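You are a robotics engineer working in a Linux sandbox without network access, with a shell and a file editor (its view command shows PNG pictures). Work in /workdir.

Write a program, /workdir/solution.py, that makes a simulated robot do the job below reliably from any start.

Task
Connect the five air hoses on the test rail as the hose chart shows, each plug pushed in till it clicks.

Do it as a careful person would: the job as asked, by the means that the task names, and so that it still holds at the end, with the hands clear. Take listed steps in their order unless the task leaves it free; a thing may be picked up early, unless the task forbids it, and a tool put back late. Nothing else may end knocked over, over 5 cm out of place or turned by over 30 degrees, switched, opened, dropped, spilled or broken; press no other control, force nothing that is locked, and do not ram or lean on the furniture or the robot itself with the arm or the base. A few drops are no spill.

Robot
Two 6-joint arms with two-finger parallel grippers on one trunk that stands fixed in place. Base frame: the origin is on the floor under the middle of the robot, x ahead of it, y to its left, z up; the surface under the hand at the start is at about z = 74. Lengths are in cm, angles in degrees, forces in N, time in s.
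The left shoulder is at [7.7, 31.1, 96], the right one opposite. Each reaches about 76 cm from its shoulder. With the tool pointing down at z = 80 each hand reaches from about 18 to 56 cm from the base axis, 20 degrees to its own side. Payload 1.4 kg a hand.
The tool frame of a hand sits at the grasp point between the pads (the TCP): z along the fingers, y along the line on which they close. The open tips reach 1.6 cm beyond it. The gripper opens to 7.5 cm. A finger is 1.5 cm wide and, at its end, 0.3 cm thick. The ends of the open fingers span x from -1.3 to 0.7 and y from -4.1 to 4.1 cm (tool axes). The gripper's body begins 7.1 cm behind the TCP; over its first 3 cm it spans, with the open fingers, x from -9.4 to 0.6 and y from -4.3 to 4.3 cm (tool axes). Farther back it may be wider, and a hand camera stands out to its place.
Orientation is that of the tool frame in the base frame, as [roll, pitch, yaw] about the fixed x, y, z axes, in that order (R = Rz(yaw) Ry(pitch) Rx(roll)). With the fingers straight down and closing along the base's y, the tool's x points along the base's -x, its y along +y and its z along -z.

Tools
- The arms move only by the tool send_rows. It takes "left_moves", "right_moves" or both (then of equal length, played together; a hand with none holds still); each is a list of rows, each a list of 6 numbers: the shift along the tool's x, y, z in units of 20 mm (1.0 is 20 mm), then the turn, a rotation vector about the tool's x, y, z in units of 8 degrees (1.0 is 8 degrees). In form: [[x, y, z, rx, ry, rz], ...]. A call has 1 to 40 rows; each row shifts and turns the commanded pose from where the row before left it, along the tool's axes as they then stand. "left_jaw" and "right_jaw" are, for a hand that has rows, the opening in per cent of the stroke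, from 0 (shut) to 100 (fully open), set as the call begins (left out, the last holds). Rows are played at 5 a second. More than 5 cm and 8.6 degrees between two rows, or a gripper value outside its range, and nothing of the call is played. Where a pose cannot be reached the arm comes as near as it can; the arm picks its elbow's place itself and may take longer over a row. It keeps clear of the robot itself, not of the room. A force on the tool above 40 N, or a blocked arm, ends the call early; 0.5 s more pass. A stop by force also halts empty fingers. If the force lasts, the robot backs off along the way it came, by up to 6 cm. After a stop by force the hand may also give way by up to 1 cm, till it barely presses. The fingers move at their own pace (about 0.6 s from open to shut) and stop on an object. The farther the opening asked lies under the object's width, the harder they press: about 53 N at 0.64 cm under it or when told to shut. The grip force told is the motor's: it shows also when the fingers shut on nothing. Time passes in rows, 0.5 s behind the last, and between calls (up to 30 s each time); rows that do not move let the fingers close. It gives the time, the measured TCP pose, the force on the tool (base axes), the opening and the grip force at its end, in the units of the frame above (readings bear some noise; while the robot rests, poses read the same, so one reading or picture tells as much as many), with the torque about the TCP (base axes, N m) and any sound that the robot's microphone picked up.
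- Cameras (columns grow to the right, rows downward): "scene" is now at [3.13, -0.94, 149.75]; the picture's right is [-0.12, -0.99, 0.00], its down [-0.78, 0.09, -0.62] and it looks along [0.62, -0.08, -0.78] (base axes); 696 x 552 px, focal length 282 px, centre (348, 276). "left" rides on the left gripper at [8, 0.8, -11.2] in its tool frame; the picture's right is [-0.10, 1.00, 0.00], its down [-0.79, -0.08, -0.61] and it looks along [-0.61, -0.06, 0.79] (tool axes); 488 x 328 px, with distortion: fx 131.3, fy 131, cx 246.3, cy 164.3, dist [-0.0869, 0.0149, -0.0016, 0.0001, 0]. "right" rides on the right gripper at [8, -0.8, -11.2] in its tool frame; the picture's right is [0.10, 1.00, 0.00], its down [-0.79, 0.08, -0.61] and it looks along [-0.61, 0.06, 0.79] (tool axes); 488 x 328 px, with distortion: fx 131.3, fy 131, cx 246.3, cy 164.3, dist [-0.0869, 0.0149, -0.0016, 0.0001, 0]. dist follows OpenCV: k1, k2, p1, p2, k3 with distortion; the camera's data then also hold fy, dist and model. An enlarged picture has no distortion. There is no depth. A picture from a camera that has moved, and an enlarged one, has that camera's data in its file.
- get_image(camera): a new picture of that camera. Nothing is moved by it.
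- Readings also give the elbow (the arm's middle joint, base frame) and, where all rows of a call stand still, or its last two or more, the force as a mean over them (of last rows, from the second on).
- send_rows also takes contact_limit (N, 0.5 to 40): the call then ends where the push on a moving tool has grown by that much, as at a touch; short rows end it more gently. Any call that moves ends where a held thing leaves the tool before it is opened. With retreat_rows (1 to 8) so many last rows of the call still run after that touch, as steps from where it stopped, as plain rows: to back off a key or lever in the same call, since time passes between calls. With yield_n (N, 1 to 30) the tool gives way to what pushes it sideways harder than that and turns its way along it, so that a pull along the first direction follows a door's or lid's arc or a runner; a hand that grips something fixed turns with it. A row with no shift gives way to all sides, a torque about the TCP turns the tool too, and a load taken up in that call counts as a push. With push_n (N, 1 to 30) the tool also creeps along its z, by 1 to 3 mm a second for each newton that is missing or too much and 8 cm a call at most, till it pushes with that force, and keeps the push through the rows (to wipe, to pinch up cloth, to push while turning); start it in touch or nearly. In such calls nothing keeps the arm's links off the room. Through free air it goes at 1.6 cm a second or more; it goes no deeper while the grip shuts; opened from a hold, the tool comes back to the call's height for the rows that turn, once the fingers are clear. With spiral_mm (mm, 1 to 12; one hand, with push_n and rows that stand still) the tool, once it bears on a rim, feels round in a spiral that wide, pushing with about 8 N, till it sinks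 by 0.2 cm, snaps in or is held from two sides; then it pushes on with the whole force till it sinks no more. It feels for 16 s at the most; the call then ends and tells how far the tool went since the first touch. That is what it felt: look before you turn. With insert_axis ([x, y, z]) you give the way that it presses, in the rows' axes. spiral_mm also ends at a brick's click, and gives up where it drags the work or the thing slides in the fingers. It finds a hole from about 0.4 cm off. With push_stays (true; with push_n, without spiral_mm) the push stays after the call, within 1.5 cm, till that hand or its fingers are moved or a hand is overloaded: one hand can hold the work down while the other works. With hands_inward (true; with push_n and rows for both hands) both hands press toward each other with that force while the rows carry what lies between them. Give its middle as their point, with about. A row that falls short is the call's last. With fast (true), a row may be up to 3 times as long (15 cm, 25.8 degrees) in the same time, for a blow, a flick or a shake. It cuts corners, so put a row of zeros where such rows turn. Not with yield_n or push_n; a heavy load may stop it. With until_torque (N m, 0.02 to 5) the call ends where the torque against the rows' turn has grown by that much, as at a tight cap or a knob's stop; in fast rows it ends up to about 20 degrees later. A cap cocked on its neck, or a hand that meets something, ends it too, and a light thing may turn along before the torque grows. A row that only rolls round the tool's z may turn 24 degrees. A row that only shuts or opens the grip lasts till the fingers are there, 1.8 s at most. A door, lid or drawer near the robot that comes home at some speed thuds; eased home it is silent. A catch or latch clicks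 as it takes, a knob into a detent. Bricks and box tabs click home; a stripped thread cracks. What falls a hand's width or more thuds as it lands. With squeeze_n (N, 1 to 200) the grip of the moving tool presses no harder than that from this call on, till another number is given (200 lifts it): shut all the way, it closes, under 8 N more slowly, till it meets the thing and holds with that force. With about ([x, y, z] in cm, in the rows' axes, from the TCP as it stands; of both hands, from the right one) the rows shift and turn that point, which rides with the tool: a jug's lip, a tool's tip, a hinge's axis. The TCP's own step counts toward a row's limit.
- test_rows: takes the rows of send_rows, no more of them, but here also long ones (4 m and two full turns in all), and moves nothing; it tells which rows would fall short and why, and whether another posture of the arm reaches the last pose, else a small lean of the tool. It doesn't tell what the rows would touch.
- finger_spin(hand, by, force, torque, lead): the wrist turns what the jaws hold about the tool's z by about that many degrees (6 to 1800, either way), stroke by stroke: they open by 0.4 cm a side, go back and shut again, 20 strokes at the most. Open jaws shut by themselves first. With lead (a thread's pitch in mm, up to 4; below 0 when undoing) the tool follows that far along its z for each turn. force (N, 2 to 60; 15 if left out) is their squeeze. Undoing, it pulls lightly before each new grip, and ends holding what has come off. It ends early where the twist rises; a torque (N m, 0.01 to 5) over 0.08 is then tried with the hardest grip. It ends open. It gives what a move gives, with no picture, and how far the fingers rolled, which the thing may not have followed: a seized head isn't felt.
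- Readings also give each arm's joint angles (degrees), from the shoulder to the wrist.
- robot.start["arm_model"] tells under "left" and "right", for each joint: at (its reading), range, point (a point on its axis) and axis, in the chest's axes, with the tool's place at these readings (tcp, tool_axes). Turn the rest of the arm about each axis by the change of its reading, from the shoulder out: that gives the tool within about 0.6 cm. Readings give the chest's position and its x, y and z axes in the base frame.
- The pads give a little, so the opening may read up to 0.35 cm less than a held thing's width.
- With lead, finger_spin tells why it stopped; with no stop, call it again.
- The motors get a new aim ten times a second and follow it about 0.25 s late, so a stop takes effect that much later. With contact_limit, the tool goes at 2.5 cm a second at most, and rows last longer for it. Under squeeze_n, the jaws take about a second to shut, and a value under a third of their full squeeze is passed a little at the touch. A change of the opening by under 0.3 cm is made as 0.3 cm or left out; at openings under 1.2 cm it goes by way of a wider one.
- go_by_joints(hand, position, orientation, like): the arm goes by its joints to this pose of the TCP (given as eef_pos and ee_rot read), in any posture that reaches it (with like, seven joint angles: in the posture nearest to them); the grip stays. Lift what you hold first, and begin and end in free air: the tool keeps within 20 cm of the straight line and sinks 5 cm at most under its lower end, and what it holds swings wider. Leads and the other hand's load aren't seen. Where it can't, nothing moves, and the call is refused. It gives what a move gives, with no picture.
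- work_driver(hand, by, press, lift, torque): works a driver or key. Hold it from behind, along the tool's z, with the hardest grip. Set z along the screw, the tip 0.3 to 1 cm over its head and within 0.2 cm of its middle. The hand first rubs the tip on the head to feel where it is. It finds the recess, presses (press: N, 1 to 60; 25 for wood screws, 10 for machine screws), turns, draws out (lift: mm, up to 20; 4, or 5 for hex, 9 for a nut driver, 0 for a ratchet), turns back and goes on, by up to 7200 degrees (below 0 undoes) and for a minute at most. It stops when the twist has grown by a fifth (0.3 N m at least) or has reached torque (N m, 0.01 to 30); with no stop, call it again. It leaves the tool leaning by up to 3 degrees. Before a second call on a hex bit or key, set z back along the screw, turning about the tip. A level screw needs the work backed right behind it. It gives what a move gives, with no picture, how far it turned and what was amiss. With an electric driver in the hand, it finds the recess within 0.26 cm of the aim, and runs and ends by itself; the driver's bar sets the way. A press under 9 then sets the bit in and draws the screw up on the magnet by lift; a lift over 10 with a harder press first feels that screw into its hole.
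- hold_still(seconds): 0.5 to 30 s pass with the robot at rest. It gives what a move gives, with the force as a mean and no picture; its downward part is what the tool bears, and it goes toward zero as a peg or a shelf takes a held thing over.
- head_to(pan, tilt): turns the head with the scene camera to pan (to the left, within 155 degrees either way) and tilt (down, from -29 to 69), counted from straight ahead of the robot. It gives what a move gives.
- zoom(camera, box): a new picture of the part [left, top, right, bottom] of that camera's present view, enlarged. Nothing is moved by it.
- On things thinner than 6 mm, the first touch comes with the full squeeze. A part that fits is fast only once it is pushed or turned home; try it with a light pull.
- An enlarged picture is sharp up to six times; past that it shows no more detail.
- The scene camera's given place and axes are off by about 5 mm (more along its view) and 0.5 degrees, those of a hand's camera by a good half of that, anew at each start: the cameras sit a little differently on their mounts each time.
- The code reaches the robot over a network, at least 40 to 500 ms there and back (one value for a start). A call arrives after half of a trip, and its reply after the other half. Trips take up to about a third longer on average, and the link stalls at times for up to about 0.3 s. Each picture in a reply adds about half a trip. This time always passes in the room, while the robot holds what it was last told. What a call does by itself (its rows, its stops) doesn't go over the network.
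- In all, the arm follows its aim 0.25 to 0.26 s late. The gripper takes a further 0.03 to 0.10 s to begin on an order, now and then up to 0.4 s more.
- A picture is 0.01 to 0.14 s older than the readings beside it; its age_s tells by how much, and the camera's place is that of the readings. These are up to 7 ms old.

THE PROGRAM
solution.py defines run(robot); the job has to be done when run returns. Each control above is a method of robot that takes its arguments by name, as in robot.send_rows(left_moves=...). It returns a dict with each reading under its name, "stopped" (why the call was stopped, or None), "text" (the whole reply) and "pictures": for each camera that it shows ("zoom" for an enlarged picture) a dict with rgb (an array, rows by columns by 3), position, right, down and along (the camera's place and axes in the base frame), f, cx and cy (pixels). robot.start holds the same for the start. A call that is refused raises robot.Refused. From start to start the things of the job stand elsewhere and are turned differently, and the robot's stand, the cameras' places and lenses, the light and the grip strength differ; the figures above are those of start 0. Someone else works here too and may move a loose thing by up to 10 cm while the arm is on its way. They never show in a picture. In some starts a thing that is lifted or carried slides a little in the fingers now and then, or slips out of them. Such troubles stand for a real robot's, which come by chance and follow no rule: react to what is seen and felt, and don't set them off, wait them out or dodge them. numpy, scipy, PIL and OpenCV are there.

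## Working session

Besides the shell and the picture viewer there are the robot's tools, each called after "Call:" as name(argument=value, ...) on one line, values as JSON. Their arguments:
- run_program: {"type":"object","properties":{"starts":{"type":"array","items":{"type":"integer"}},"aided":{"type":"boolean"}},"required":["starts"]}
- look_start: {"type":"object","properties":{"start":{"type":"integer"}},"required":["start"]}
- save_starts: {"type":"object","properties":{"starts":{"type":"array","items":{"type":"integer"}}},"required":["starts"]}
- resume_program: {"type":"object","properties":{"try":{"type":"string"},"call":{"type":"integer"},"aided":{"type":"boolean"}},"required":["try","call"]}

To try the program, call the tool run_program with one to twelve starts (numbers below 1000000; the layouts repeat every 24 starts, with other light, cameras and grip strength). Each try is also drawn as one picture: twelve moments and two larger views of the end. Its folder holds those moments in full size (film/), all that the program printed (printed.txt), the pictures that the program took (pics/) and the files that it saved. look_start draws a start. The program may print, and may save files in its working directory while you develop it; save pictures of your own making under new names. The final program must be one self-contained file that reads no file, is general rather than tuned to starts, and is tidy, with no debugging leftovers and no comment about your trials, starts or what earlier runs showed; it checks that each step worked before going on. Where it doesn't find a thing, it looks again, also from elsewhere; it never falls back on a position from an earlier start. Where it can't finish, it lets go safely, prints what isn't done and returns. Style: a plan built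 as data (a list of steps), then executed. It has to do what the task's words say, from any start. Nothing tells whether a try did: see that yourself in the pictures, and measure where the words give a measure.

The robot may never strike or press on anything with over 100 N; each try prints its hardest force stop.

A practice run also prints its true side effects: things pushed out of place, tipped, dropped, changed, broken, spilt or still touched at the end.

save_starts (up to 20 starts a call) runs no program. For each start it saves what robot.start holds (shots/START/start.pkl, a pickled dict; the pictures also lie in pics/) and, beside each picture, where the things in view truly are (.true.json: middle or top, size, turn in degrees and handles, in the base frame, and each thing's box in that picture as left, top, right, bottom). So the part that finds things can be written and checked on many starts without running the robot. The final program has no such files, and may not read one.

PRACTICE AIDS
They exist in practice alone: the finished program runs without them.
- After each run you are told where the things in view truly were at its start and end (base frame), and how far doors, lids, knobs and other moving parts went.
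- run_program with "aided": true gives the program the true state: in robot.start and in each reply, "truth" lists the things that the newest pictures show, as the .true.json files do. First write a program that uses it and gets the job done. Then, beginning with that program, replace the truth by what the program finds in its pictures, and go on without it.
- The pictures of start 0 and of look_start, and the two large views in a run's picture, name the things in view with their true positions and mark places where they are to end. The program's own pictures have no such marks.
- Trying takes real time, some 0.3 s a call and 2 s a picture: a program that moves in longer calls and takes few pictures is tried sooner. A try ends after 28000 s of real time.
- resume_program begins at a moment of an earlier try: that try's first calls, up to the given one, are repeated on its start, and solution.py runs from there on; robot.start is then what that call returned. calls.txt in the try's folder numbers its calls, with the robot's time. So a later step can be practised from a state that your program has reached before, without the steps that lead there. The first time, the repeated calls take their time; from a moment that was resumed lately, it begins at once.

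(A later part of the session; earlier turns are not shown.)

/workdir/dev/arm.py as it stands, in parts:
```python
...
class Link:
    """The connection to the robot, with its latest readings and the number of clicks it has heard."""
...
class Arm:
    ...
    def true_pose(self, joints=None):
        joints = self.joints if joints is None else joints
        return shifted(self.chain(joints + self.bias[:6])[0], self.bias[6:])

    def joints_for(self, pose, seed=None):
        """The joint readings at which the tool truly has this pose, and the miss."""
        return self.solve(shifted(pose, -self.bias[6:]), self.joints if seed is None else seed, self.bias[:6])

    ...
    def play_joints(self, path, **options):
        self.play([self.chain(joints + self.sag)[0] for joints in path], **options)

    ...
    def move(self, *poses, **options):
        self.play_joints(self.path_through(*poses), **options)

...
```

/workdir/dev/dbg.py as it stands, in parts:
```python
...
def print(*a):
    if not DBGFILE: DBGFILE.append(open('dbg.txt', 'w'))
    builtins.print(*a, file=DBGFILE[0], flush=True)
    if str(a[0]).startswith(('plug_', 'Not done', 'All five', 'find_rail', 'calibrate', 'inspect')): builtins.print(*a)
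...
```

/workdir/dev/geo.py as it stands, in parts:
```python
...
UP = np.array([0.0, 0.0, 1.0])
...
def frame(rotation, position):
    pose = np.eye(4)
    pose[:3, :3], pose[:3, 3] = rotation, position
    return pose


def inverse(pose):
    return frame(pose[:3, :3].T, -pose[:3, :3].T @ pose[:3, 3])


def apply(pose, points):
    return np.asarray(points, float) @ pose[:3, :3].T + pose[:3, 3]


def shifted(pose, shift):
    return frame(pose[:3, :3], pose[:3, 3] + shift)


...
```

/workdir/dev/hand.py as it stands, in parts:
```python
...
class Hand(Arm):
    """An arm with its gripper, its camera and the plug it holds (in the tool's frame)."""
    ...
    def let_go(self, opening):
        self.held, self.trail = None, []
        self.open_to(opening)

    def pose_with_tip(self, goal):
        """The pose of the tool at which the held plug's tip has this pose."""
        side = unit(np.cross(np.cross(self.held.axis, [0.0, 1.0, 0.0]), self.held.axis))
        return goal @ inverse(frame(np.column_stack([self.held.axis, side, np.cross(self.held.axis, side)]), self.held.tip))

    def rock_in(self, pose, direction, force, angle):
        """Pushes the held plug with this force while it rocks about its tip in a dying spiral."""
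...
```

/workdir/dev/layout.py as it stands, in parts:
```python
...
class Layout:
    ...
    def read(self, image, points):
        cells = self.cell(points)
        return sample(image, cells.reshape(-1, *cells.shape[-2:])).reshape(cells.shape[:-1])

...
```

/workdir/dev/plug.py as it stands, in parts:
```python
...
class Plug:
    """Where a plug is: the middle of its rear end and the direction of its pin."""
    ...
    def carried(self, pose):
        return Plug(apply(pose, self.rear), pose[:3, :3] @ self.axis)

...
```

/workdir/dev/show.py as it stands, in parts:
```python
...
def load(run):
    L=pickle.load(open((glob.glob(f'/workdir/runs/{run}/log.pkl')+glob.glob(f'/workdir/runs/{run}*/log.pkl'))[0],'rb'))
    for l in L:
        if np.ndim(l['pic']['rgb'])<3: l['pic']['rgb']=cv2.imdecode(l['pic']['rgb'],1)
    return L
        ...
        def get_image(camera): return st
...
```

```bash
cd /workdir && cat > dev/t_fin.py <<'E'
import pickle,glob,sys,numpy as np,os
for d in sorted(glob.glob('runs/0[345]*_start*')):
    f=d+'/log.pkl'
    if not os.path.exists(f): continue
    try: L=pickle.load(open(f,'rb'))
    except Exception as e: continue
    T=[x for x in L if x.get('tag')=='final']
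    if not T: continue
    P={}
    for x in T:
        for t in x['truth']:
            if t['name'].endswith(' plug') and abs(t['centre'][2]-78.5)<0.4: P[(t['name'][0],round(t['centre'][1]))]=(t['centre'][0],t['tilt'],t['yaw'])
    print(d[5:], ' '.join('%s%.1f'%(k[0],v[0]) for k,v in P.items()), '|', ' '.join(str(v[1]) for v in P.values()))
E
python3 dev/t_fin.py
```

```text
030_start24 r48.1 b48.1 b48.1 | 91 90 90
030_start25 r48.2 r48.1 y48.2 y48.2 g48.1 g48.1 b48.1 b48.1 | 91 89 90 90 90 90 90 90
030_start29 r48.2 r48.1 y48.1 w48.1 b48.0 b48.0 | 90 91 90 91 91 91
030_start3 r48.0 r48.1 g48.1 g48.1 w48.1 b48.1 b48.1 | 91 91 90 90 92 90 90
034_start26 r48.1 r48.1 y48.1 y48.1 g48.1 g48.1 w48.1 w48.1 b48.1 b48.1 | 91 90 90 90 90 90 90 90 90 90
034_start27 r48.1 r48.1 y48.1 y48.1 g48.1 g48.1 w48.1 w48.1 b48.1 b48.1 | 91 91 91 90 91 90 91 90 90 90
034_start33 r48.2 r48.1 y48.2 y48.1 g48.1 w48.1 w48.1 b48.1 b48.1 g48.1 | 90 90 90 90 90 89 90 90 90 90
034_start39 r48.2 r48.1 y48.1 y48.1 g48.1 g48.1 w48.1 w48.1 b48.1 | 90 91 90 91 90 90 91 92 90
034_start46 r48.1 r48.1 y48.1 y48.2 g48.1 w48.1 b48.1 b48.1 g48.1 w48.1 | 90 90 90 90 90 91 91 90 90 90
034_start49 r48.1 r48.1 y48.1 y48.1 g48.1 g48.1 w48.1 w48.1 b48.1 b48.1 | 90 91 91 91 91 90 90 90 91 90
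035_start48 r48.2 r48.1 y48.2 g48.0 g48.1 w48.1 w48.1 b48.1 b48.1 y48.1 | 90 90 90 92 90 91 90 90 90 90
035_start52 r48.2 r48.1 y48.2 y48.1 g48.1 g48.1 w48.1 w48.1 b48.1 b48.1 | 90 91 90 91 90 90 91 90 91 90
035_start53 r48.2 r48.1 y48.2 y48.2 g48.1 g48.1 w48.1 w48.1 b48.1 b48.1 | 90 91 90 90 90 90 90 90 90 90
035_start54 r48.1 r48.1 y48.1 y48.1 g48.1 g48.1 w48.1 w48.1 b48.1 b48.1 | 90 90 90 91 90 90 91 90 90 90
035_start55 r48.2 r48.1 y48.2 y48.2 g48.1 g48.1 w48.1 w48.1 b48.1 b48.1 | 90 91 90 90 90 90 90 90 90 90
035_start56 r48.2 r48.2 y48.2 y48.1 g48.1 g48.1 w48.1 b48.1 b48.1 w48.1 | 90 90 90 91 90 90 90 91 90 91
035_start59 r48.1 r48.1 y48.1 y48.1 g48.1 g48.1 w48.1 w48.1 b48.1 b48.1 | 90 91 90 90 90 90 91 90 90 90
035_start60 r48.2 r48.2 y48.2 y48.1 g48.1 g48.1 w48.1 w48.1 b48.1 b48.1 | 90 90 90 90 91 90 90 90 90 90
036_start48 r48.2 r48.1 y48.2 y48.1 g48.1 g48.1 w48.1 w48.1 b48.1 b48.1 | 90 90 90 91 90 90 91 90 90 90
036_start61 r48.2 r48.1 y48.2 y48.2 g48.1 g48.1 w48.1 w48.1 b48.1 b48.1 | 90 90 90 90 91 90 92 90 90 90
036_start62 r48.2 r48.1 y48.2 y48.1 g48.1 g48.1 w48.1 b48.1 b48.1 | 90 90 90 90 89 90 89 92 90
036_start64 r48.2 r48.2 y48.2 y48.2 g48.2 g48.1 w48.1 w48.1 b48.1 b48.1 | 90 90 90 90 90 90 90 90 90 90
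036_start65 r48.2 r48.2 y48.2 y48.2 g48.1 g48.1 w48.1 w48.1 b48.1 b48.1 | 90 90 90 90 90 90 91 90 91 90
036_start66 r48.2 r48.2 y48.2 y48.1 g48.1 g48.1 w48.1 w48.1 b48.1 b48.1 | 90 90 90 90 90 90 91 90 90 90
036_start67 r48.1 r48.1 y48.1 y48.1 g48.1 g48.1 w48.1 w48.1 b48.1 b48.1 | 90 90 90 90 91 90 91 90 91 90
036_start68 r48.2 r48.2 y48.2 y48.2 g48.1 w48.1 w48.1 b48.1 b48.1 | 90 90 90 90 90 90 90 90 90
036_start69 r48.2 r48.2 y48.2 y48.1 g48.1 g48.1 w48.1 w48.1 b48.1 b48.1 | 90 90 90 90 90 90 91 90 90 90
036_start71 r48.1 r48.1 y48.1 y48.1 g48.1 g48.1 w48.1 w48.1 b48.1 b48.1 | 90 91 90 90 91 90 91 90 90 90
038_start68 r48.2 r48.2 g48.1 g48.1 w48.1 w48.1 b48.1 b48.1 | 90 90 90 91 90 90 90 90
039_start62 w48.1 w48.1 b48.1 b48.1 | 90 90 92 90
040_start53 r48.2 r48.1 y48.2 y48.2 g48.1 g48.1 w48.1 w48.1 b48.1 b48.1 | 90 91 90 90 90 90 90 90 91 90
040_start62 r48.2 r48.1 y48.2 y48.1 g48.1 g48.1 w48.1 b48.1 b48.1 w48.1 | 90 91 90 90 90 90 90 91 90 92
040_start68 r48.2 r48.1 y48.2 y48.2 g48.1 g48.1 w48.1 w48.1 b48.1 b48.1 | 90 91 90 90 90 90 91 90 91 90
040_start70 r48.2 r48.2 y48.2 y48.1 w48.1 b48.0 b48.1 w48.0 g48.1 g48.1 | 90 91 90 91 91 89 90 90 90 90
041_start70 r48.2 r48.2 g48.0 g48.1 w48.1 w48.1 b48.1 b48.1 | 90 90 90 90 90 90 92 90
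042_start73 r48.0 r48.1 y48.1 y48.1 g48.1 g48.1 w48.1 w48.1 b48.1 b48.1 | 90 91 90 90 91 90 91 90 90 90
042_start74 r48.2 r48.2 y48.2 y48.2 g48.2 g48.1 w48.1 b48.1 b48.1 w48.1 | 90 90 90 90 90 90 90 90 90 91
042_start75 r48.2 r48.2 y48.2 y48.2 g48.1 g48.1 w48.1 w48.1 b48.1 b48.1 | 90 90 90 90 90 90 90 90 90 90
042_start79 r48.2 r48.2 y48.2 y48.2 g48.1 g48.1 w48.1 w48.1 b48.1 b48.1 | 90 90 90 90 90 90 91 90 90 90
042_start81 r48.1 r48.2 y48.1 y48.1 g48.1 g48.1 w48.1 w48.1 b48.1 b48.1 | 90 90 90 90 90 90 91 90 91 90
042_start82 r48.2 r48.2 y48.2 y48.2 g48.1 g48.1 w48.1 w48.1 b48.1 b48.1 | 90 90 90 90 90 90 91 90 91 90
042_start87 r48.2 r48.1 y48.2 y48.2 g48.1 g48.1 w48.1 w48.1 b48.1 b48.1 | 90 90 90 90 91 90 90 90 90 90
042_start88 r48.2 r48.2 y48.2 y48.2 g48.1 g48.1 w48.1 w48.1 b48.1 b48.1 | 91 90 90 90 90 90 91 90 90 90
042_start91 r48.2 r48.1 y48.1 y48.1 g48.1 g48.1 w48.1 w48.1 b48.1 b48.1 | 90 90 90 91 90 90 91 90 90 90
042_start94 r48.2 r48.2 y48.2 y48.2 g48.1 w48.1 b48.1 b48.1 g48.1 w48.1 | 90 90 90 90 90 90 90 90 90 90
051_start0 r48.1 r48.1 y48.1 y48.1 g48.1 g48.1 w48.1 w48.1 b48.1 b48.1 | 90 91 90 90 90 90 91 90 90 90
051_start110 r48.2 r48.2 y48.2 y48.1 g48.1 g48.1 w48.1 b48.0 b48.1 w48.1 | 90 90 90 90 90 90 90 91 90 91
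051_start14 r48.1 r48.1 y48.1 y48.1 g48.1 g48.1 w48.1 w48.1 b48.1 b48.1 | 90 90 90 90 89 90 91 90 90 90
051_start25 r48.2 r48.2 y48.2 y48.2 g48.1 g48.1 w48.1 w48.1 b48.1 b48.1 | 90 90 90 90 90 90 91 90 90 90
051_start38 g48.1 g48.1 w48.1 b48.1 b48.1 w48.1 | 90 90 90 91 90 91
051_start62 r48.2 r48.2 y48.2 y48.1 g48.1 g48.1 w48.1 b48.1 b48.1 w48.1 | 90 90 90 90 90 90 90 90 90 91
051_start68 r48.2 r48.2 y48.2 y48.2 g48.1 g48.1 w48.1 w48.1 b48.1 b48.1 | 90 90 90 90 90 90 91 90 90 90
051_start71 r48.1 r48.1 y48.1 y48.2 g48.1 g48.1 w48.1 w48.1 b48.1 b48.1 | 90 90 90 90 90 90 91 90 91 90
052_start110 r48.2 r48.1 y48.2 y48.1 g48.1 g48.1 w48.1 b48.1 b48.1 w48.1 | 90 90 90 90 90 90 90 90 90 91
052_start38 r48.2 r48.2 y48.1 y48.1 g48.1 g48.1 w48.1 b48.0 b48.1 w48.1 | 90 90 90 91 90 91 90 92 90 90
052_start64 r48.1 r48.2 y48.2 y48.2 g48.1 g48.1 w48.1 w48.1 b48.1 b48.1 | 91 90 90 90 90 90 90 90 90 90
052_start68 r48.1 r48.2 y48.2 y48.2 g48.1 w48.1 w48.1 b48.1 b48.1 g47.9 | 91 90 90 90 90 92 91 90 90 91
052_start70 r48.2 r48.2 y48.2 y48.2 g48.1 w48.1 b48.1 b48.1 g48.1 w48.1 | 90 90 90 90 90 90 91 90 90 90
052_start88 r48.2 r48.2 y48.2 y48.2 g48.1 g48.1 w48.1 w48.1 b48.1 b48.1 | 90 90 90 90 90 90 90 90 90 90
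```

```bash
cd /workdir && cat dev/arm.py; ls runs/052_start68/film
```

```text
STIFFNESS = np.array([80.0, 80.0, 80.0, 12.0, 12.0, 12.0])
STICTION = np.radians([0.4, 0.65, 0.55, 0.45, 0.5, 0.45]) * [1, 1, -1, 1, 1, 1]
JOINT_MARGINS = (4.0, 4.0, 22.0, 4.0, 10.0, 4.0)
STILL = [0.0] * 6


class Trouble(Exception):
    """Something did not work as it should."""


class Stopped(Trouble):
    """A move ended early."""


class Link:
    """The connection to the robot, with its latest readings and the number of clicks it has heard."""

    def __init__(self, robot):
        self.robot, self.reply, self.clicks = robot, robot.start, 0

    def call(self, name, **arguments):
        try:
            self.reply = getattr(self.robot, name)(**arguments)
        except self.robot.Refused as refusal:
            raise Trouble(f"the robot refused: {refusal}") from refusal
        self.clicks += bool(re.search("heard:.*(snap|click)", self.reply["text"]))
        return self.reply

    def picture(self, camera):
        return View(self.robot.get_image(camera=camera)["pictures"][camera])

    def zoom(self, camera, box):
        return View(self.robot.zoom(camera=camera, box=[int(round(edge)) for edge in box])["pictures"]["zoom"])


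class Arm:
    """One arm. It tracks its command, and learns how far its readings are from where it truly is."""

    def __init__(self, link, name):
        self.link, self.name = link, name
        self.side = 1.0 if name == "left" else -1.0
        start = link.robot.start
        model = start["arm_model"][name]
        chest = frame(np.transpose(start["chest axes"]), start["chest position"])
        self.real = np.linalg.norm(model["axis"], axis=1) > 0.5
        self.home = np.radians(model["at"])[self.real]
        self.limits = np.radians(np.array(model["range"])[self.real] + np.outer(JOINT_MARGINS, [1, -1])).T
        self.pivots = apply(chest, np.array(model["point"])[self.real])
        self.axes = unit(np.array(model["axis"])[self.real]) @ chest[:3, :3].T
        self.tool = chest @ frame(squared_up(np.transpose(model["tool_axes"])), model["tcp"])
        self.aim = self.reading
        self.bias, self.sag = np.zeros(9), np.zeros(6)
        self.doubt = np.diag(np.r_[np.radians([0.7, 0.9, 0.9, 2.0, 2.0, 2.0]), 0.4, 0.6, 0.6] ** 2)

    def read(self, key):
        return self.link.reply[f"{self.name}_{key}"]

    @property
    def reading(self):
        return frame(Rotation.from_euler("xyz", self.read("ee_rot"), degrees=True).as_matrix(), self.read("eef_pos"))

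    @property
    def joints(self):
        return self.solve(self.reading, np.radians(self.read("joint angles"))[self.real])[0]

    def chain(self, joints):
        """The tool's pose, the joints' places and the Jacobian at these joint angles."""
        rotation, shift = np.eye(3), np.zeros(3)
        pivots, axes = np.empty((6, 3)), np.empty((6, 3))
        for i, angle in enumerate(joints - self.home):
            pivots[i], axes[i] = rotation @ self.pivots[i] + shift, rotation @ self.axes[i]
            rotation = rotation @ turn(self.axes[i] * angle)
            shift = pivots[i] - rotation @ self.pivots[i]
        pose = frame(rotation, shift) @ self.tool
        return pose, pivots, np.vstack([np.cross(axes, pose[:3, 3] - pivots).T, axes.T])

    def solve(self, pose, joints, bias=0.0):
        """Joint readings for a pose of the tool, searched from these, and by how much (cm) they miss it."""
        weights = np.array([1.0, 1.0, 1.0, 20.0, 20.0, 20.0])
        for _ in range(30):
            now, _, jacobian = self.chain(joints + bias)
            miss, jacobian = weights * difference(pose, now), weights[:, None] * jacobian
            pull = jacobian.T @ miss
            jacobian *= np.where(pull > 0, joints < self.limits[1], joints > self.limits[0])
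            step = np.linalg.solve(jacobian.T @ jacobian + np.eye(6), jacobian.T @ miss)
            moved = np.clip(joints + step * min(1.0, 0.5 / (np.abs(step).max() + 1e-9)), *self.limits)
            if np.abs(moved - joints).max() < 2e-5 + 1e-3 * np.linalg.norm(miss):
                break
            joints = moved
        return joints, float(np.linalg.norm(miss))

    def true_pose(self, joints=None):
        joints = self.joints if joints is None else joints
        return shifted(self.chain(joints + self.bias[:6])[0], self.bias[6:])

    def joints_for(self, pose, seed=None):
        """The joint readings at which the tool truly has this pose, and the miss."""
        return self.solve(shifted(pose, -self.bias[6:]), self.joints if seed is None else seed, self.bias[:6])

    def learn(self, pose):
        """Takes in that the tool truly has this pose now."""
        joints = self.joints
        self.doubt += np.diag(np.r_[np.full(6, np.radians(0.15)), np.full(3, 0.1)] ** 2)
        slopes = np.hstack([self.chain(joints + self.bias[:6])[2], np.eye(6, 3)])
        noise = np.diag([0.02, 0.02, 0.02, 0.002, 0.002, 0.002]) ** 2
        gain = self.doubt @ slopes.T @ np.linalg.inv(slopes @ self.doubt @ slopes.T + noise)
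        for _ in range(2):
            self.bias += gain @ difference(pose, self.true_pose(joints))
        self.doubt -= gain @ slopes @ self.doubt

    def play(self, aims, pace=2.5, jaw=None, rest=0, **options):
        """Commands the tool through these poses, by pace (cm) a row at most."""
        rows, lead = [], inverse(self.reading) @ self.aim
        for aim in aims:
            step = difference(aim, self.aim)
            spin = self.aim[:3, :3].T @ step[3:]
            count = int(max(np.linalg.norm(step[:3]) / pace, np.degrees(np.linalg.norm(spin)) / min(3 * pace, 8.0))) + 1
            for i in range(count):
                axes = self.aim[:3, :3] @ turn(spin * i / count)
                rows.append((np.r_[axes.T @ step[:3] / 2.0, np.degrees(spin) / 8.0] / count).tolist())
            self.aim = aim
        rows += [STILL] * rest
        if jaw is not None:
            options[self.name + "_jaw"] = jaw
        for first in range(0, len(rows), 40):
            reply = self.link.call("send_rows", **{self.name + "_moves": rows[first:first + 40]}, **options)
            if reply["stopped"]:
                self.aim = self.reading
                raise Stopped(f"the {self.name} arm stopped: {reply['stopped']}")
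            if "out of reach" in reply["text"]:
                self.aim = self.reading @ lead
                raise Stopped(f"the {self.name} arm fell short")

    def jump(self, pose):
        """Lets the robot find its own way to a pose in free air."""
        angles = Rotation.from_matrix(pose[:3, :3]).as_euler("xyz", degrees=True)
        self.link.call("go_by_joints", hand=self.name, position=pose[:3, 3].tolist(), orientation=angles.tolist())
        self.aim = pose

    def play_joints(self, path, **options):
        self.play([self.chain(joints + self.sag)[0] for joints in path], **options)

    def path_through(self, *poses):
        """The joint angles for a row of true poses of the tool."""
        path = [self.joints]
        for pose in poses:
            path.append(self.joints_for(pose, path[-1])[0])
        return path[1:]

    def move(self, *poses, **options):
        self.play_joints(self.path_through(*poses), **options)

    @staticmethod
    def shaken(joints):
        """A dying shake about these angles, which leaves no joint stuck short of its command."""
        sizes = np.linspace(2.0, 0.7, 8) * np.tile([1.0, -1.0], 4)
        return [joints + STICTION * size for size in np.repeat(sizes, 3)] + [joints]
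00_0s.png
01_34s.png
02_69s.png
03_109s.png
04_160s.png
05_228s.png
06_325s.png
07_465s.png
08_655s.png
09_770s.png
10_906s.png
11_1020s.png
```

```bash
cd /workdir && cat dev/b.sh dev/final.sh dev/exp25.py; cat dev/main.py; sed -n 1,60p dev/plug.py; ls dev
```

```text
cd /workdir/dev; ./mk.sh geo.py rail.py plug.py layout.py arm.py hand.py plan.py job.py main.py dbg.py ${1:-exp20.py}; cd ..; python -c "import solution"; date
cd /workdir/dev; cat geo.py rail.py plug.py layout.py arm.py hand.py plan.py job.py main.py | grep -v DEBUG > /workdir/solution.py; cd ..; python -c "import solution"; cp solution.py dev/final_$(date +%H%M).py; date


TRIES = 6
import json, glob
SRC, FILLED, STEPS = eval(open('/workdir/dev/resume.txt').read())
def run(robot):
    if 'arm_model' not in robot.start:
        robot.start['arm_model'] = pickle.load(open('/workdir/shots/0/start.pkl', 'rb'))['arm_model']
    job = Job(robot)
    S = []
    for n in (5, 6, 7, 8):
        p = json.load(open(f'/workdir/runs/{SRC}/pics/{n:03d}_zoom.json')); p['rgb'] = cv2.imread(f'/workdir/runs/{SRC}/pics/{n:03d}_zoom.png')[..., ::-1].copy()
        S.append(View(p))
    job.rail = Rail.find(S[-4], TABLE_Z).refined(S[-3:]); job.table_z = job.rail.table_z
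    job.filled = dict(FILLED)
    try:
        for step in PREPARATION[1:]: attempt(job, step)
        for name, colour in STEPS: attempt(job, (getattr(Job, name), colour, *CHART[colour]))
        job.inspect()
    finally: savelog()


TRIES, ROUNDS = 4, 3
CHART = {"red": ("UP", "A"), "yellow": ("DOWN", "B"), "green": ("IN", "C"), "white": ("OUT", "D"), "blue": ("AIR", "P")}
PREPARATION = [(Job.find_rail,), (Job.calibrate, "left"), (Job.calibrate, "right")]


def plan_for(job):
    """The steps of one round.

    The red hose changes hands on the table and goes early, while there is room. It waits where its loop would
    take that room from the green hose, or where another hose lies on it.
    """
    order = ["blue", "white", "green", "yellow"]
    order.insert(3 if len(job.hands_for(CHART["green"][0])) < 2 else 2 if job.is_touched("red") else 1, "red")
    steps = [(action, colour, *CHART[colour]) for colour in order for action in (Job.plug_first, Job.plug_second)]
    return steps + [(Job.inspect,)]


def attempt(job, step):
    """Runs one step, with a few tries. Tells whether it worked."""
    action, *arguments = step
    for job.failures in range(TRIES):
        try:
            action(job, *arguments)
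            return True
        except (Trouble, ValueError, cv2.error) as trouble:
            print(f"{' '.join([action.__name__, *arguments])}: {trouble}")
            job.recover()
    return False


def run(robot):
    job = Job(robot)
    if all(attempt(job, step) for step in PREPARATION):
        for _ in range(ROUNDS):
            for step in plan_for(job):
                attempt(job, step)
            if len(job.filled) == len(PORTS):
                break
    missing = [f"{colour} in {port}" for colour, ports in CHART.items() for port in ports if port not in job.filled]
    print("Not done: " + ", ".join(missing) if missing else "All five hoses are connected.")


PLUG_LENGTH = 4.3
BODY_RADIUS, HOSE_RADIUS = 0.85, 0.3
BODY_MIDDLE, BODY_END = 1.3, 2.3
HEX_END, HEX_APOTHEM = 3.1, 0.74
DEBUG = {}
BODY_PROFILE = ((0.0, 0.48), (0.4, BODY_RADIUS), (BODY_END, BODY_RADIUS))
HUES = {"red": (0.62, 0.2, 0.18), "yellow": (0.48, 0.4, 0.12), "green": (0.22, 0.5, 0.28),
        "blue": (0.17, 0.29, 0.54), "white": (0.333, 0.333, 0.333), "brass": (0.46, 0.345, 0.195)}

Outline = namedtuple("Outline", "points pixels normals crease front flank")


def ring(along, radius, angles):
    """Points round a plug, in its own frame."""
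    return np.column_stack([np.full(len(angles), along - BODY_MIDDLE), radius * np.cos(angles), radius * np.sin(angles)])


class Plug:
    """Where a plug is: the middle of its rear end and the direction of its pin."""

    def __init__(self, rear, axis):
        self.rear, self.axis = np.asarray(rear, float), unit(axis)

    def at(self, along):
        return self.rear + np.multiply.outer(along, self.axis)

    @property
    def middle(self):
        return self.at(BODY_MIDDLE)

    @property
    def tip(self):
        return self.at(PLUG_LENGTH)

    @property
    def heading(self):
        return heading_of(self.axis)

    @property
    def pose(self):
        return frame(axes_along(self.axis), self.middle)

    def carried(self, pose):
        return Plug(apply(pose, self.rear), pose[:3, :3] @ self.axis)

    def eased(self):
        """The plug as far as the hand should follow its slope: not a slight one, and hardly one that points up."""
        slope = np.interp(self.axis[2], [-0.4, -0.04, 0.08, 0.2], [-0.4, 0.0, 0.0, 0.08])
        return self.nudged([0.0, 0.0, 0.0, 0.0, slope - self.axis[2]])

    def nudged(self, change):
        """The plug shifted along, to the side and up, and swung to the side and up."""
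        axis = unit(self.pose[:3, :3] @ np.r_[1.0, change[3:]])
        return Plug(apply(self.pose, change[:3]) - BODY_MIDDLE * axis, axis)

    def outline(self, view, tool=None):
        """The coloured body's outline and its shoulder's crease. Of a plug in a tool, only what the fingers leave free."""
        def pixels_of(points):
an1.py
an2.py
an3.py
an4.py
an5.py
arm.py
b.sh
base.py
data.py
dbg.py
exp1.py
exp10.py
exp11.py
exp12.py
exp2.py
exp20.py
exp21.py
exp22.py
exp23.py
exp24.py
exp25.py
exp3.py
exp4.py
exp5.py
exp6.py
exp7.py
exp8.py
exp9.py
final.sh
final_1431.py
geo.py
grips.sh
hand.py
hand_v1.py
job.py
job_v1.py
job_v2.py
layout.py
main.py
mk.sh
plan.py
plan_v1.py
plan_v2.py
plug.py
plug_old.py
plug_v2.py
plug_v3.py
plug_v4.py
rail.py
rd.sh
resume.txt
show.py
t_029.py
t_aff.py
t_aim.py
t_air.py
t_ch.py
t_col.py
t_crop.py
t_cross.py
t_cross2.py
t_cross3.py
t_depth.py
t_elbow.py
t_entry.py
t_fin.py
t_fing.py
t_fing2.py
t_fing3.py
t_free.py
t_held.py
t_hose.py
t_hose2.py
t_ins.py
t_kink.py
t_lay.py
t_lock.py
t_lying.py
t_m.py
t_maps.py
t_none.py
t_nose.py
t_p2.py
t_pics.py
t_pitch.py
t_plan.py
t_plug.py
t_rail.py
t_raw.py
t_reach.py
t_ring.py
t_ring2.py
t_seq.py
t_shape.py
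t_side.py
t_swing.py
t_tab.py
t_touch.py
t_v.py
t_warp.py
t_why.py
tables.pkl
```

```bash
cd /workdir && cat dev/dbg.py | head -70; cat > dev/exp26.py <<'E'


def run(robot):
    if 'arm_model' not in robot.start:
        robot.start['arm_model'] = pickle.load(open('/workdir/shots/0/start.pkl', 'rb'))['arm_model']
    link = Link(robot)
    hand = Hand(link, 'left')
    def tell(tag):
        text = [l for l in link.reply['text'].split('\n') if 'heard' in l or 'stopped' in l]
        r = robot.get_image(camera='left')
        print(tag, [(t['centre'], t['tilt'], t['yaw']) for t in r['truth'] if t['name'] == 'green plug'], hand.read('eef_pos'), hand.read('contact_force'), text)
    tell('start')
    pose = hand.true_pose()
    hand.held = Plug(pose[:3, 3] + [-0.7, 0, -0.75], [1, 0, 0]).carried(inverse(pose))
    for force in (8.0, 12.0, 16.0, 20.0):
        try: hand.rock_in(pose, np.array([1.0, 0, 0]), force, 3.0)
        except Stopped as e: print(e)
        tell(force)
    hand.let_go(2.7); tell('open')
    hand.move(shifted(hand.true_pose(), 4.0 * UP - [1.5, 0, 0]), pace=1.5); tell('up')
E
bash dev/b.sh exp26.py
```

```text
import pickle, time
np.set_printoptions(precision=2, suppress=True, linewidth=170)
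LOG = []
import builtins
DBGFILE = []
def print(*a):
    if not DBGFILE: DBGFILE.append(open('dbg.txt', 'w'))
    builtins.print(*a, file=DBGFILE[0], flush=True)
    if str(a[0]).startswith(('plug_', 'Not done', 'All five', 'find_rail', 'calibrate', 'inspect')): builtins.print(*a)
TRUTH = [None]
TAG = ['']
_call = Link.call
NCALL = [0]
def extra(r):
    return [l[:200] for l in r['text'].split('\n') if l.strip() and not l.startswith(('time_s','left_','right_','chest','head','stops so far','left joints','right joints'))]
def call(self, name, **a):
    r = _call(self, name, **a); NCALL[0] += 1
    if name == 'send_rows' and extra(r): print('   !', extra(r))
    return r
Link.call = call
_pic = Link.picture
def pic(self, camera):
    NCALL[0] += 1
    return _pic(self, camera)
Link.picture = pic
def _zoom(self, camera, box):
    z = self.robot.zoom(camera=camera, box=[int(round(edge)) for edge in box]); NCALL[0] += 1
    TRUTH[0] = z.get('truth')
    p = dict(z['pictures']['zoom']); ok, jpg = cv2.imencode('.png', p['rgb']); p['rgb'] = jpg
    LOG.append(dict(tag=TAG[0], call=NCALL[0], cam=camera, pic=p, truth=z.get('truth'), r={k: v for k, v in self.reply.items() if k not in ('pictures', 'truth')}))
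    return View(z['pictures']['zoom'])
Link.zoom = _zoom
def tplugs(col):
    return [t for t in TRUTH[0] or [] if t['name'] == col + ' plug']
def tshow(t): return f"{t['centre']} {wrap(t['yaw']+90):.0f} {t['tilt']}"
def tnear(col, p):
    T = tplugs(col)
    return tshow(min(T, key=lambda t: np.linalg.norm(t['centre'] - p.at(2.15)))) if T else ''
def pshow(p): return f"{p.at(2.15)} {p.heading:.0f} {90 + np.degrees(np.arcsin(p.axis[2])):.0f}"
def savelog(): pickle.dump(LOG, open('log.pkl', 'wb'))
_see = Hand.see_plug
def see(self, colour, guess, reach, doubts):
    TAG[0] = f"lying {colour}"
    tool = self.true_pose()
    try: return _see(self, colour, guess, reach, doubts)
    finally:
        p, q = DEBUG['plug'], DEBUG['seen']
        LOG[-1].update(tool=tool, reading=self.reading, mount=self.mount_shift.copy(), guess=(guess.rear, guess.axis), fit=(p.rear, p.axis), reach=reach, doubts=doubts, seen=q)
        d = apply(inverse(guess.pose), p.middle)
        print(f" [{len(LOG)-1}] {TAG[0]} q{q:.2f} d{d} {pshow(p)} | {tnear(colour, p)}")
        TAG[0] = ''
Hand.see_plug = see
_sh = Hand.see_hose
def seehose(self, colour, points, place):
    TAG[0] = f"hose {colour}"; r = None
    try:
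        r = _sh(self, colour, points, place); return r
    finally:
        TAG[0] = ''; LOG[-1].update(tool=self.true_pose(), reading=self.reading, mount=self.mount_shift.copy(), points=points, place=place, shift=r)
        print(f" [{len(LOG)-1}] hose score {DEBUG['hose']:.2f} shift {r}")
Hand.see_hose = seehose
_sf = Hand.see_fingers
def seef(self):
    TAG[0] = 'fingers'; r = _sf(self); TAG[0] = ''; print(f" [{len(LOG)-1}] fingers", self.name, r is not None, r if r is None else tool_axes(0, 40) @ r); return r
Hand.see_fingers = seef
_co = Hand.close_on
def co(self, w):
    try: _co(self, w)
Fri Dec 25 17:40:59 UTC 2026
```

Call:
resume_program(try="052_start68", call=345, aided=true)

```text
start 68: the program ran to its end; ended at 749 s after 14 calls; force stops 4, the hardest at 40 N; side effects: none; picture: runs/053_start68/film.png
truly, at the start (base frame, cm): red air hose middle [39.9, -39.1, 74.5]; red plug middle [35.2, -30.9, 74.8], turned 6.0 degrees; red plug middle [42.8, -30.1, 74.8], turned 6.0 degrees; yellow air hose middle [65.9, 35.2, 74.5]; yellow plug middle [72.5, 28.6, 74.8], turned -159.0 degrees; yellow plug middle [66.2, 26.1, 74.9], turned -154.0 degrees; green air hose middle [62.8, 32.7, 74.7]; green plug middle [54.6, 28.5, 74.9], turned 141.0 degrees; white air hose middle [66.8, -40.1, 74.5]; white plug middle [62.0, -32.1, 74.8], turned 7.0 degrees; white plug middle [69.5, -31.1, 74.8], turned 7.0 degrees; blue air hose middle [35.3, -9.5, 74.5]; blue plug middle [42.5, -3.5, 74.8], turned -74.0 degrees; blue plug middle [44.6, -10.8, 74.8], turned -74.0 degrees
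truly, at the end (base frame, cm): red air hose middle [39.7, 16.3, 77.5]; red plug middle [48.1, 21.3, 78.4], turned -90.0 degrees; red plug middle [48.2, 11.3, 78.5], turned -90.0 degrees; yellow air hose middle [44.9, 29.6, 75.8]; yellow plug middle [55.7, 27.5, 74.8], turned -125.0 degrees; yellow plug middle [43.6, 18.8, 79.0], turned -168.0 degrees; green air hose middle [38.4, -7.7, 76.9]; green plug middle [47.6, -11.3, 78.5], turned 89.0 degrees; green plug middle [45.9, -0.8, 74.8], turned 113.0 degrees; white air hose middle [40.0, -8.5, 77.8]; white plug middle [48.1, -1.3, 78.5], turned -90.0 degrees; white plug middle [48.1, -15.5, 78.5], turned -91.0 degrees; blue air hose middle [40.3, -13.4, 77.7]; blue plug middle [48.1, -5.5, 78.5], turned -89.0 degrees; blue plug middle [48.1, -21.3, 78.5], turned -91.0 degrees; hose chart middle [82.8, -1.2, 87.3], turned -98.0 degrees
```

```bash
cd /workdir && cut -c1-330 runs/053_start68/dbg.txt; sed -n 340,362p runs/053_start68/calls.txt
```

```text
start [([47.9, -11.3, 78.6], 86, 90.0), ([45.5, -0.6, 74.8], 90, 115.0)] [45.74, -12.47, 80.24] [3.9, -11.1, 1.3] ['heard: snap', 'stopped in row 8 (left hand): the force on the tool passed its limit at 40 N (the readings are from after the stop); the commanded pose is now the measured one']
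8.0 [([47.9, -11.3, 78.6], 85, 89.0), ([45.6, -0.6, 74.8], 90, 114.0)] [45.74, -12.73, 80.51] [4.4, -9.0, 0.9] []
12.0 [([47.9, -11.3, 78.6], 85, 89.0), ([45.6, -0.6, 74.8], 90, 115.0)] [45.75, -12.7, 80.51] [0.6, -2.0, -2.5] []
   ! ['stopped in row 6 (left hand): the force on the tool passed its limit at 40 N (the readings are from after the stop); the commanded pose is now the measured one']
the left arm stopped: stopped in row 6 (left hand): the force on the tool passed its limit at 40 N (the readings are from after the stop); the commanded pose is now the measured one
16.0 [([47.8, -11.3, 78.7], 84, 91.0), ([45.6, -0.6, 74.8], 90, 115.0)] [45.73, -12.85, 80.52] [7.2, -12.5, 1.5] ['stopped in row 6 (left hand): the force on the tool passed its limit at 40 N (the readings are from after the stop); the commanded pose is now the measured one']
   ! ['stopped in row 8 (left hand): the force on the tool passed its limit at 40 N (the readings are from after the stop); the commanded pose is now the measured one']
the left arm stopped: stopped in row 8 (left hand): the force on the tool passed its limit at 40 N (the readings are from after the stop); the commanded pose is now the measured one
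20.0 [([47.7, -11.3, 78.7], 83, 89.0), ([45.7, -0.6, 74.8], 89, 115.0)] [45.59, -12.7, 80.4] [4.8, -10.4, 3.4] ['stopped in row 8 (left hand): the force on the tool passed its limit at 40 N (the readings are from after the stop); the commanded pose is now the measured one']
open [([47.6, -11.3, 78.4], 92, 90.0), ([45.9, -0.8, 74.8], 90, 113.0)] [45.66, -12.66, 80.49] [2.7, -6.7, 1.5] []
up [([47.6, -11.3, 78.5], 91, 89.0), ([45.9, -0.8, 74.8], 90, 113.0)] [45.11, -12.06, 84.01] [0.6, -0.1, -1.4] []
340 720.8 s zoom
341 721.2 s zoom
342 723.2 s send_rows
343 723.4 s zoom
344 723.8 s zoom
345 726.3 s send_rows
346 726.5 s get_image
347 726.8 s get_image
348 733.8 s send_rows
349 734.0 s get_image
350 741.0 s send_rows
351 741.2 s get_image
352 743.0 s send_rows
353 743.2 s get_image
354 745.4 s send_rows
355 745.6 s get_image
356 747.4 s send_rows
357 747.5 s get_image
358 748.9 s send_rows
359 749.1 s get_image
```

```bash
cd /workdir && cat > dev/t_stops.py <<'E'
import glob,re,collections
S=collections.defaultdict(list)
for f in sorted(glob.glob('runs/0[345]*_start*/dbg.txt')):
    run=f.split('/')[1]
    if int(run[:3])<35 or run in('051_start38',) : continue
    hand=None
    for l in open(f):
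        m=re.search(r'TAKE (\w+) (left|right)',l)
        if m: col,hand=m.groups(); stops=0; y=None; tips=0; pitches=[]
        if 'TRANSFER' in l: hand=None
        if hand is None: continue
        m=re.search(r'c\d+ tip .*\| \[([-\d.]+), ([-\d.]+), ([-\d.]+)\] (\S+) (\d+)',l)
        if m: y=float(m.group(2)); tips+=1; x=float(m.group(1)); pitches.append((x,int(m.group(5))))
        if 'passed its limit' in l and y is not None: stops+=1
        if 'heard: snap' in l and y is not None:
            S[(hand,round(y*(1 if hand=='left' else -1)/2)*2)].append((run,col,stops,tips,'passed its limit' in l,pitches[-1]))
            hand=None
for k in sorted(S):
    v=S[k]; print(k,len(v),'stops',sum(a[2]>0 for a in v),'tips %.1f'%(sum(a[3] for a in v)/len(v)),[a for a in v if a[2]])
E
python3 dev/t_stops.py
```

```text
('left', -12) 28 stops 1 tips 4.1 [('052_start68', 'green', 2, 6, True, (47.7, 85))]
('left', -6) 3 stops 0 tips 4.7 []
('left', -2) 5 stops 0 tips 3.8 []
('left', 2) 13 stops 0 tips 3.6 []
('left', 6) 13 stops 0 tips 4.0 []
('left', 8) 24 stops 0 tips 4.2 []
('left', 12) 40 stops 0 tips 3.8 []
('left', 16) 16 stops 0 tips 3.8 []
('left', 18) 29 stops 0 tips 4.0 []
('left', 22) 32 stops 0 tips 3.5 []
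('left', 26) 3 stops 0 tips 4.0 []
('left', 28) 5 stops 0 tips 3.6 []
('left', 32) 5 stops 0 tips 3.6 []
('right', -12) 5 stops 0 tips 4.6 []
('right', -8) 9 stops 0 tips 3.7 []
('right', -4) 8 stops 0 tips 3.6 []
('right', -2) 24 stops 0 tips 4.2 []
('right', 0) 3 stops 0 tips 3.3 []
('right', 2) 37 stops 0 tips 4.1 []
('right', 6) 44 stops 0 tips 4.0 []
('right', 10) 16 stops 0 tips 4.2 []
('right', 12) 1 stops 0 tips 3.0 []
('right', 16) 40 stops 0 tips 3.5 []
('right', 20) 14 stops 0 tips 3.8 []
('right', 22) 24 stops 0 tips 3.4 []
('right', 26) 13 stops 0 tips 3.1 []
```

```bash
cd /workdir && cat > dev/t_stretch.py <<'E'
import pickle,glob,numpy as np
np.set_printoptions(precision=1,suppress=True,linewidth=170)
for d in sorted(glob.glob('runs/0[345]*_start*')):
    if int(d[5:8])<35: continue
    try: L=pickle.load(open(d+'/log.pkl','rb'))
    except Exception: continue
    for side,s in (('left',1),('right',-1)):
        X=[x for x in L if x['cam']==side and 'r' in x and x['r'].get(side+'_eef_pos') and x['r'][side+'_eef_pos'][1]*s<-9 and x['r'][side+'_eef_pos'][0]>44.3 and x['r'][side+'_eef_pos'][2]>78 and x['r'][side+'_eef_pos'][2]<82 and x['tag'].startswith('held')]
        if X:
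            r=X[-1]['r']; print(d[5:],side,np.array(r[side+'_eef_pos']),np.array(r[side+'_ee_rot']),np.array(r[side+'_joint angles']),np.array(r['chest position']))
E
python3 dev/t_stretch.py; python3 -c "
import pickle
m=pickle.load(open('/workdir/shots/0/start.pkl','rb'))['arm_model']['left'];print(m['range'],m['at'])"
```

```text
035_start48 left [ 46.2 -10.3  78.9] [173.1  38.1 171.3] [ 51.1  62.8   0.   56.5  35.2 120.1  37.8] [-0.  0. 96.]
035_start52 left [ 45.7 -12.4  80.3] [-174.1   40.3 -175.3] [ 52.   58.8   0.   62.3  28.8 118.8  46.7] [-0.  0. 96.]
035_start53 left [ 45.9 -10.7  79.2] [178.8  37.1 179.4] [ 50.9  62.3   0.   56.4  36.4 118.5  44.3] [ 0.  0. 96.]
035_start54 left [ 45.6 -11.9  79.9] [-177.9   39.4 -179.2] [ 51.8  60.2   0.   59.9  31.8 118.8  44.5] [-0. -0. 96.]
035_start55 left [ 45.5 -12.3  80.1] [-175.3   41.6 -175.1] [ 52.6  58.9   0.   62.8  28.6 121.   47.4] [ 0. -0. 96.]
035_start56 left [ 45.5 -11.2  79.5] [180.   38.8 177.8] [ 51.5  59.7   0.   61.6  31.  118.4  42.1] [-0. -0. 96.]
035_start59 left [ 46.4 -11.   79.3] [ 179.9   40.  -179.1] [ 51.2  61.5   0.   58.5  32.8 120.5  44.6] [-0. -0. 96.]
036_start48 left [ 46.3 -10.3  79. ] [172.9  36.7 171.7] [ 50.8  64.5   0.   52.5  39.  119.5  38.4] [-0.  0. 96.]
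036_start64 left [ 45.1 -12.3  80.3] [-173.9   41.2 -175. ] [ 52.7  57.2   0.   65.6  26.7 119.8  47.1] [ 0.  0. 96.]
036_start64 right [45.3 13.8 80.2] [176.6  41.4 176.9] [ 53.8  63.1   0.   54.1  34.2 121.4  47.5] [ 0.  0. 96.]
036_start65 left [ 45.9 -11.1  79.3] [-177.6   38.3 -178. ] [ 50.9  60.1   0.   61.1  31.5 117.9  45.2] [ 0. -0. 96.]
036_start66 left [ 45.5 -12.5  80.3] [-174.7   42.2 -174.5] [ 52.9  58.7   0.   62.9  28.3 121.4  47.8] [-0. -0. 96.]
036_start68 left [ 45.2 -12.9  80.4] [-176.2   43.3  179.9] [ 53.3  57.6   0.   65.9  24.1 120.5  42.6] [ 0.  0. 96.]
036_start69 left [ 46.3 -11.3  79.6] [178.2  39.9 177.8] [ 51.5  62.    0.   57.1  33.7 120.4  42.4] [ 0.  0. 96.]
036_start71 left [ 45.9 -11.2  79.5] [178.7  38.5 178.8] [ 51.5  62.3   0.   56.3  35.5 119.5  43.7] [ 0.  0. 96.]
040_start53 left [ 46.3 -10.8  79. ] [179.1  37.7 179.6] [ 50.7  62.5   0.   56.5  35.4 118.7  43.9] [ 0.  0. 96.]
040_start68 left [ 44.7 -12.8  80.3] [-176.3   42.5  179.6] [ 53.6  57.2   0.   66.2  24.9 120.   43. ] [ 0.  0. 96.]
042_start73 left [ 45.6 -12.2  80. ] [-175.8   40.7 -176.7] [ 52.1  59.1   0.   62.3  28.9 119.6  45.9] [ 0.  0. 96.]
042_start74 right [45.7 13.6 80.1] [-177.1   43.7 -174.2] [ 54.3  63.3   0.   54.9  31.7 123.4  40.4] [ 0. -0. 96.]
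042_start75 left [ 45.9 -10.8  79.1] [177.7  37.4 177.7] [ 51.1  62.6   0.   56.1  36.3 118.8  43. ] [-0.  0. 96.]
042_start79 left [ 45.2 -12.1  80.2] [-175.7   40.6 -175.3] [ 52.6  58.8   0.   62.4  30.1 120.4  47.8] [ 0. -0. 96.]
042_start82 left [ 45.6 -11.3  79.5] [-179.8   39.5  179.7] [ 51.8  60.2   0.   60.6  31.8 119.7  44. ] [ 0.  0. 96.]
042_start88 right [45.  13.8 80.4] [177.2  41.7 177.3] [ 54.2  62.4   0.   55.1  34.1 122.   47.6] [ 0.  0. 96.]
051_start0 left [ 46.6 -10.2  78.9] [173.4  36.5 172.1] [ 50.4  64.8   0.   52.   39.1 119.   38.3] [ 0.  0. 96.]
051_start25 left [ 45.1 -12.2  80. ] [-175.9   41.  -177.2] [ 52.7  58.1   0.   64.3  27.9 119.9  45.9] [ 0.  0. 96.]
051_start68 left [ 44.9 -12.9  80.3] [-176.2   42.6  179.7] [ 53.5  57.6   0.   65.6  25.  120.1  42.9] [ 0.  0. 96.]
051_start71 left [ 45.7 -11.1  79.6] [178.3  37.2 178.3] [ 51.4  62.6   0.   54.9  37.7 118.7  43.8] [ 0.  0. 96.]
052_start64 left [ 45.5 -12.1  80.3] [-174.2   42.  -175.1] [ 52.4  57.4   0.   65.7  25.9 120.3  46.5] [ 0.  0. 96.]
052_start64 right [45.2 13.9 80. ] [176.7  41.9 177.1] [ 54.1  62.6   0.   55.6  32.9 121.9  47.4] [ 0.  0. 96.]
052_start68 left [ 45.7 -12.9  80.4] [-177.7   34.4  179.1] [ 51.2  65.3   0.   47.   42.3 114.2  44.1] [ 0.  0. 96.]
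052_start88 left [ 45.4 -12.3  80.3] [-174.5   42.1 -174.8] [ 52.8  58.    0.   64.5  27.  120.9  47.2] [ 0.  0. 96.]
052_start88 right [45.2 13.8 80.1] [177.4  42.1 177.3] [ 54.2  63.1   0.   54.5  33.7 122.4  47.4] [ 0.  0. 96.]
[[-148.0, 173.0], [-88.0, 118.0], [0.0, 0.0], [2.0, 175.0], [-88.0, 88.0], [2.0, 178.0], [-118.0, 118.0]] [-33.15, 6.1, 0.0, 88.16, 85.21, 90.88, -32.69]
```

```bash
cd /workdir && cat > dev/exp26.py <<'E'


def run(robot):
    if 'arm_model' not in robot.start:
        robot.start['arm_model'] = pickle.load(open('/workdir/shots/0/start.pkl', 'rb'))['arm_model']
    link = Link(robot)
    hand = Hand(link, 'left')
    def tell(tag):
        text = [l[:40] for l in link.reply['text'].split('\n') if 'heard' in l or 'stopped' in l]
        r = robot.get_image(camera='left')
        t = [t for t in r['truth'] if t['name'] == 'green plug' and t['centre'][2] > 77][0]
        print(tag, t['centre'], t['tilt'], t['yaw'], hand.read('eef_pos'), hand.read('ee_rot'), hand.read('contact_force'), hand.read('joint angles')[3], text)
        return t
    t = tell('start')
    pose = hand.true_pose()
    hand.held = Plug(pose[:3, 3] + [-0.7, 0, -0.75], [1, 0, np.tan(np.radians(t['tilt'] - 90))]).carried(inverse(pose))
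    tip = apply(pose, hand.held.tip)
    pose = hand.pose_with_tip(frame(np.eye(3), tip + [-0.2, 0, 0]))
    hand.play_joints([hand.joints_for(pose)[0]], rest=2); tell('aligned')
    for force, angle in ((8.0, 1.0), (12.0, 1.0), (16.0, 1.0), (16.0, 2.0), (19.0, 2.0), (19.0, 3.0)):
        try: hand.rock_in(pose, np.array([1.0, 0, 0]), force, angle)
        except Stopped as e: pass
        tell((force, angle))
    hand.let_go(2.7); tell('open')
    hand.move(shifted(hand.true_pose(), 4.0 * UP - [1.5, 0, 0]), pace=1.5); tell('up')
E
bash dev/b.sh exp26.py
```

```text
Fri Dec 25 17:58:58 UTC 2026
```

Call:
resume_program(try="052_start68", call=345, aided=true)

```text
start 68: the program ran to its end; ended at 775 s after 20 calls; force stops 1, the hardest at 40 N; side effects: none; picture: runs/054_start68/film.png
truly, at the start (base frame, cm): red air hose middle [39.9, -39.1, 74.5]; red plug middle [35.2, -30.9, 74.8], turned 6.0 degrees; red plug middle [42.8, -30.1, 74.8], turned 6.0 degrees; yellow air hose middle [65.9, 35.2, 74.5]; yellow plug middle [72.5, 28.6, 74.8], turned -159.0 degrees; yellow plug middle [66.2, 26.1, 74.9], turned -154.0 degrees; green air hose middle [62.8, 32.7, 74.7]; green plug middle [54.6, 28.5, 74.9], turned 141.0 degrees; white air hose middle [66.8, -40.1, 74.5]; white plug middle [62.0, -32.1, 74.8], turned 7.0 degrees; white plug middle [69.5, -31.1, 74.8], turned 7.0 degrees; blue air hose middle [35.3, -9.5, 74.5]; blue plug middle [42.5, -3.5, 74.8], turned -74.0 degrees; blue plug middle [44.6, -10.8, 74.8], turned -74.0 degrees
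truly, at the end (base frame, cm): red air hose middle [39.7, 16.3, 77.5]; red plug middle [48.1, 21.3, 78.4], turned -90.0 degrees; red plug middle [48.2, 11.3, 78.5], turned -90.0 degrees; yellow air hose middle [44.9, 29.6, 75.8]; yellow plug middle [55.7, 27.5, 74.8], turned -125.0 degrees; yellow plug middle [43.6, 18.8, 79.0], turned -168.0 degrees; green air hose middle [38.7, -7.8, 76.9]; green plug middle [48.1, -11.3, 78.5], turned 89.0 degrees; green plug middle [45.7, -0.6, 74.8], turned 114.0 degrees; white air hose middle [40.0, -8.5, 77.9]; white plug middle [48.1, -1.3, 78.5], turned -90.0 degrees; white plug middle [48.1, -15.5, 78.5], turned -91.0 degrees; blue air hose middle [40.3, -13.4, 77.7]; blue plug middle [48.1, -5.5, 78.5], turned -89.0 degrees; blue plug middle [48.1, -21.3, 78.5], turned -91.0 degrees; hose chart middle [82.8, -1.2, 87.3], turned -98.0 degrees
```

```bash
cd /workdir && grep -v '^   !' runs/054_start68/dbg.txt | cut -c1-230
```

```text
start [47.9, -11.3, 78.6] 86 90.0 [45.74, -12.47, 80.24] [-176.3, 34.8, -179.5] [3.9, -11.1, 1.3] 52.4 ['heard: snap', 'stopped in row 8 (left hand): the force ']
aligned [47.9, -11.3, 78.5] 90 89.0 [45.61, -12.75, 80.24] [-178.5, 39.6, 178.5] [1.8, -6.8, 1.8] 56.7 []
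(8.0, 1.0) [48.0, -11.3, 78.5] 90 90.0 [45.67, -12.76, 80.24] [-178.1, 39.7, 178.8] [0.2, -1.7, -1.2] 57.2 []
(12.0, 1.0) [48.1, -11.3, 78.5] 90 90.0 [45.83, -12.75, 80.23] [-177.8, 39.7, 179.2] [1.3, -1.8, -1.3] 56.9 []
(16.0, 1.0) [48.1, -11.3, 78.5] 90 90.0 [45.86, -12.78, 80.3] [-177.7, 39.3, 179.1] [3.5, -4.3, -1.1] 56.4 []
(16.0, 2.0) [48.1, -11.3, 78.5] 90 90.0 [45.81, -12.73, 80.21] [-177.2, 39.4, 179.4] [-6.8, 9.4, -1.7] 57.7 []
(19.0, 2.0) [48.1, -11.3, 78.5] 90 90.0 [45.83, -12.81, 80.23] [-177.2, 39.5, 179.4] [4.7, -7.6, -0.7] 57.4 []
(19.0, 3.0) [48.1, -11.3, 78.5] 90 90.0 [45.88, -12.81, 80.28] [-177.6, 39.4, 179.1] [6.7, -11.7, 0.5] 56.5 []
open [48.1, -11.3, 78.5] 90 90.0 [46.09, -12.36, 80.12] [-179.0, 40.3, 179.0] [2.8, -4.4, -0.4] 57.1 []
up [48.1, -11.3, 78.5] 89 89.0 [45.76, -12.09, 84.16] [-177.8, 42.6, -179.5] [5.2, -6.2, -1.0] 60.1 []
```

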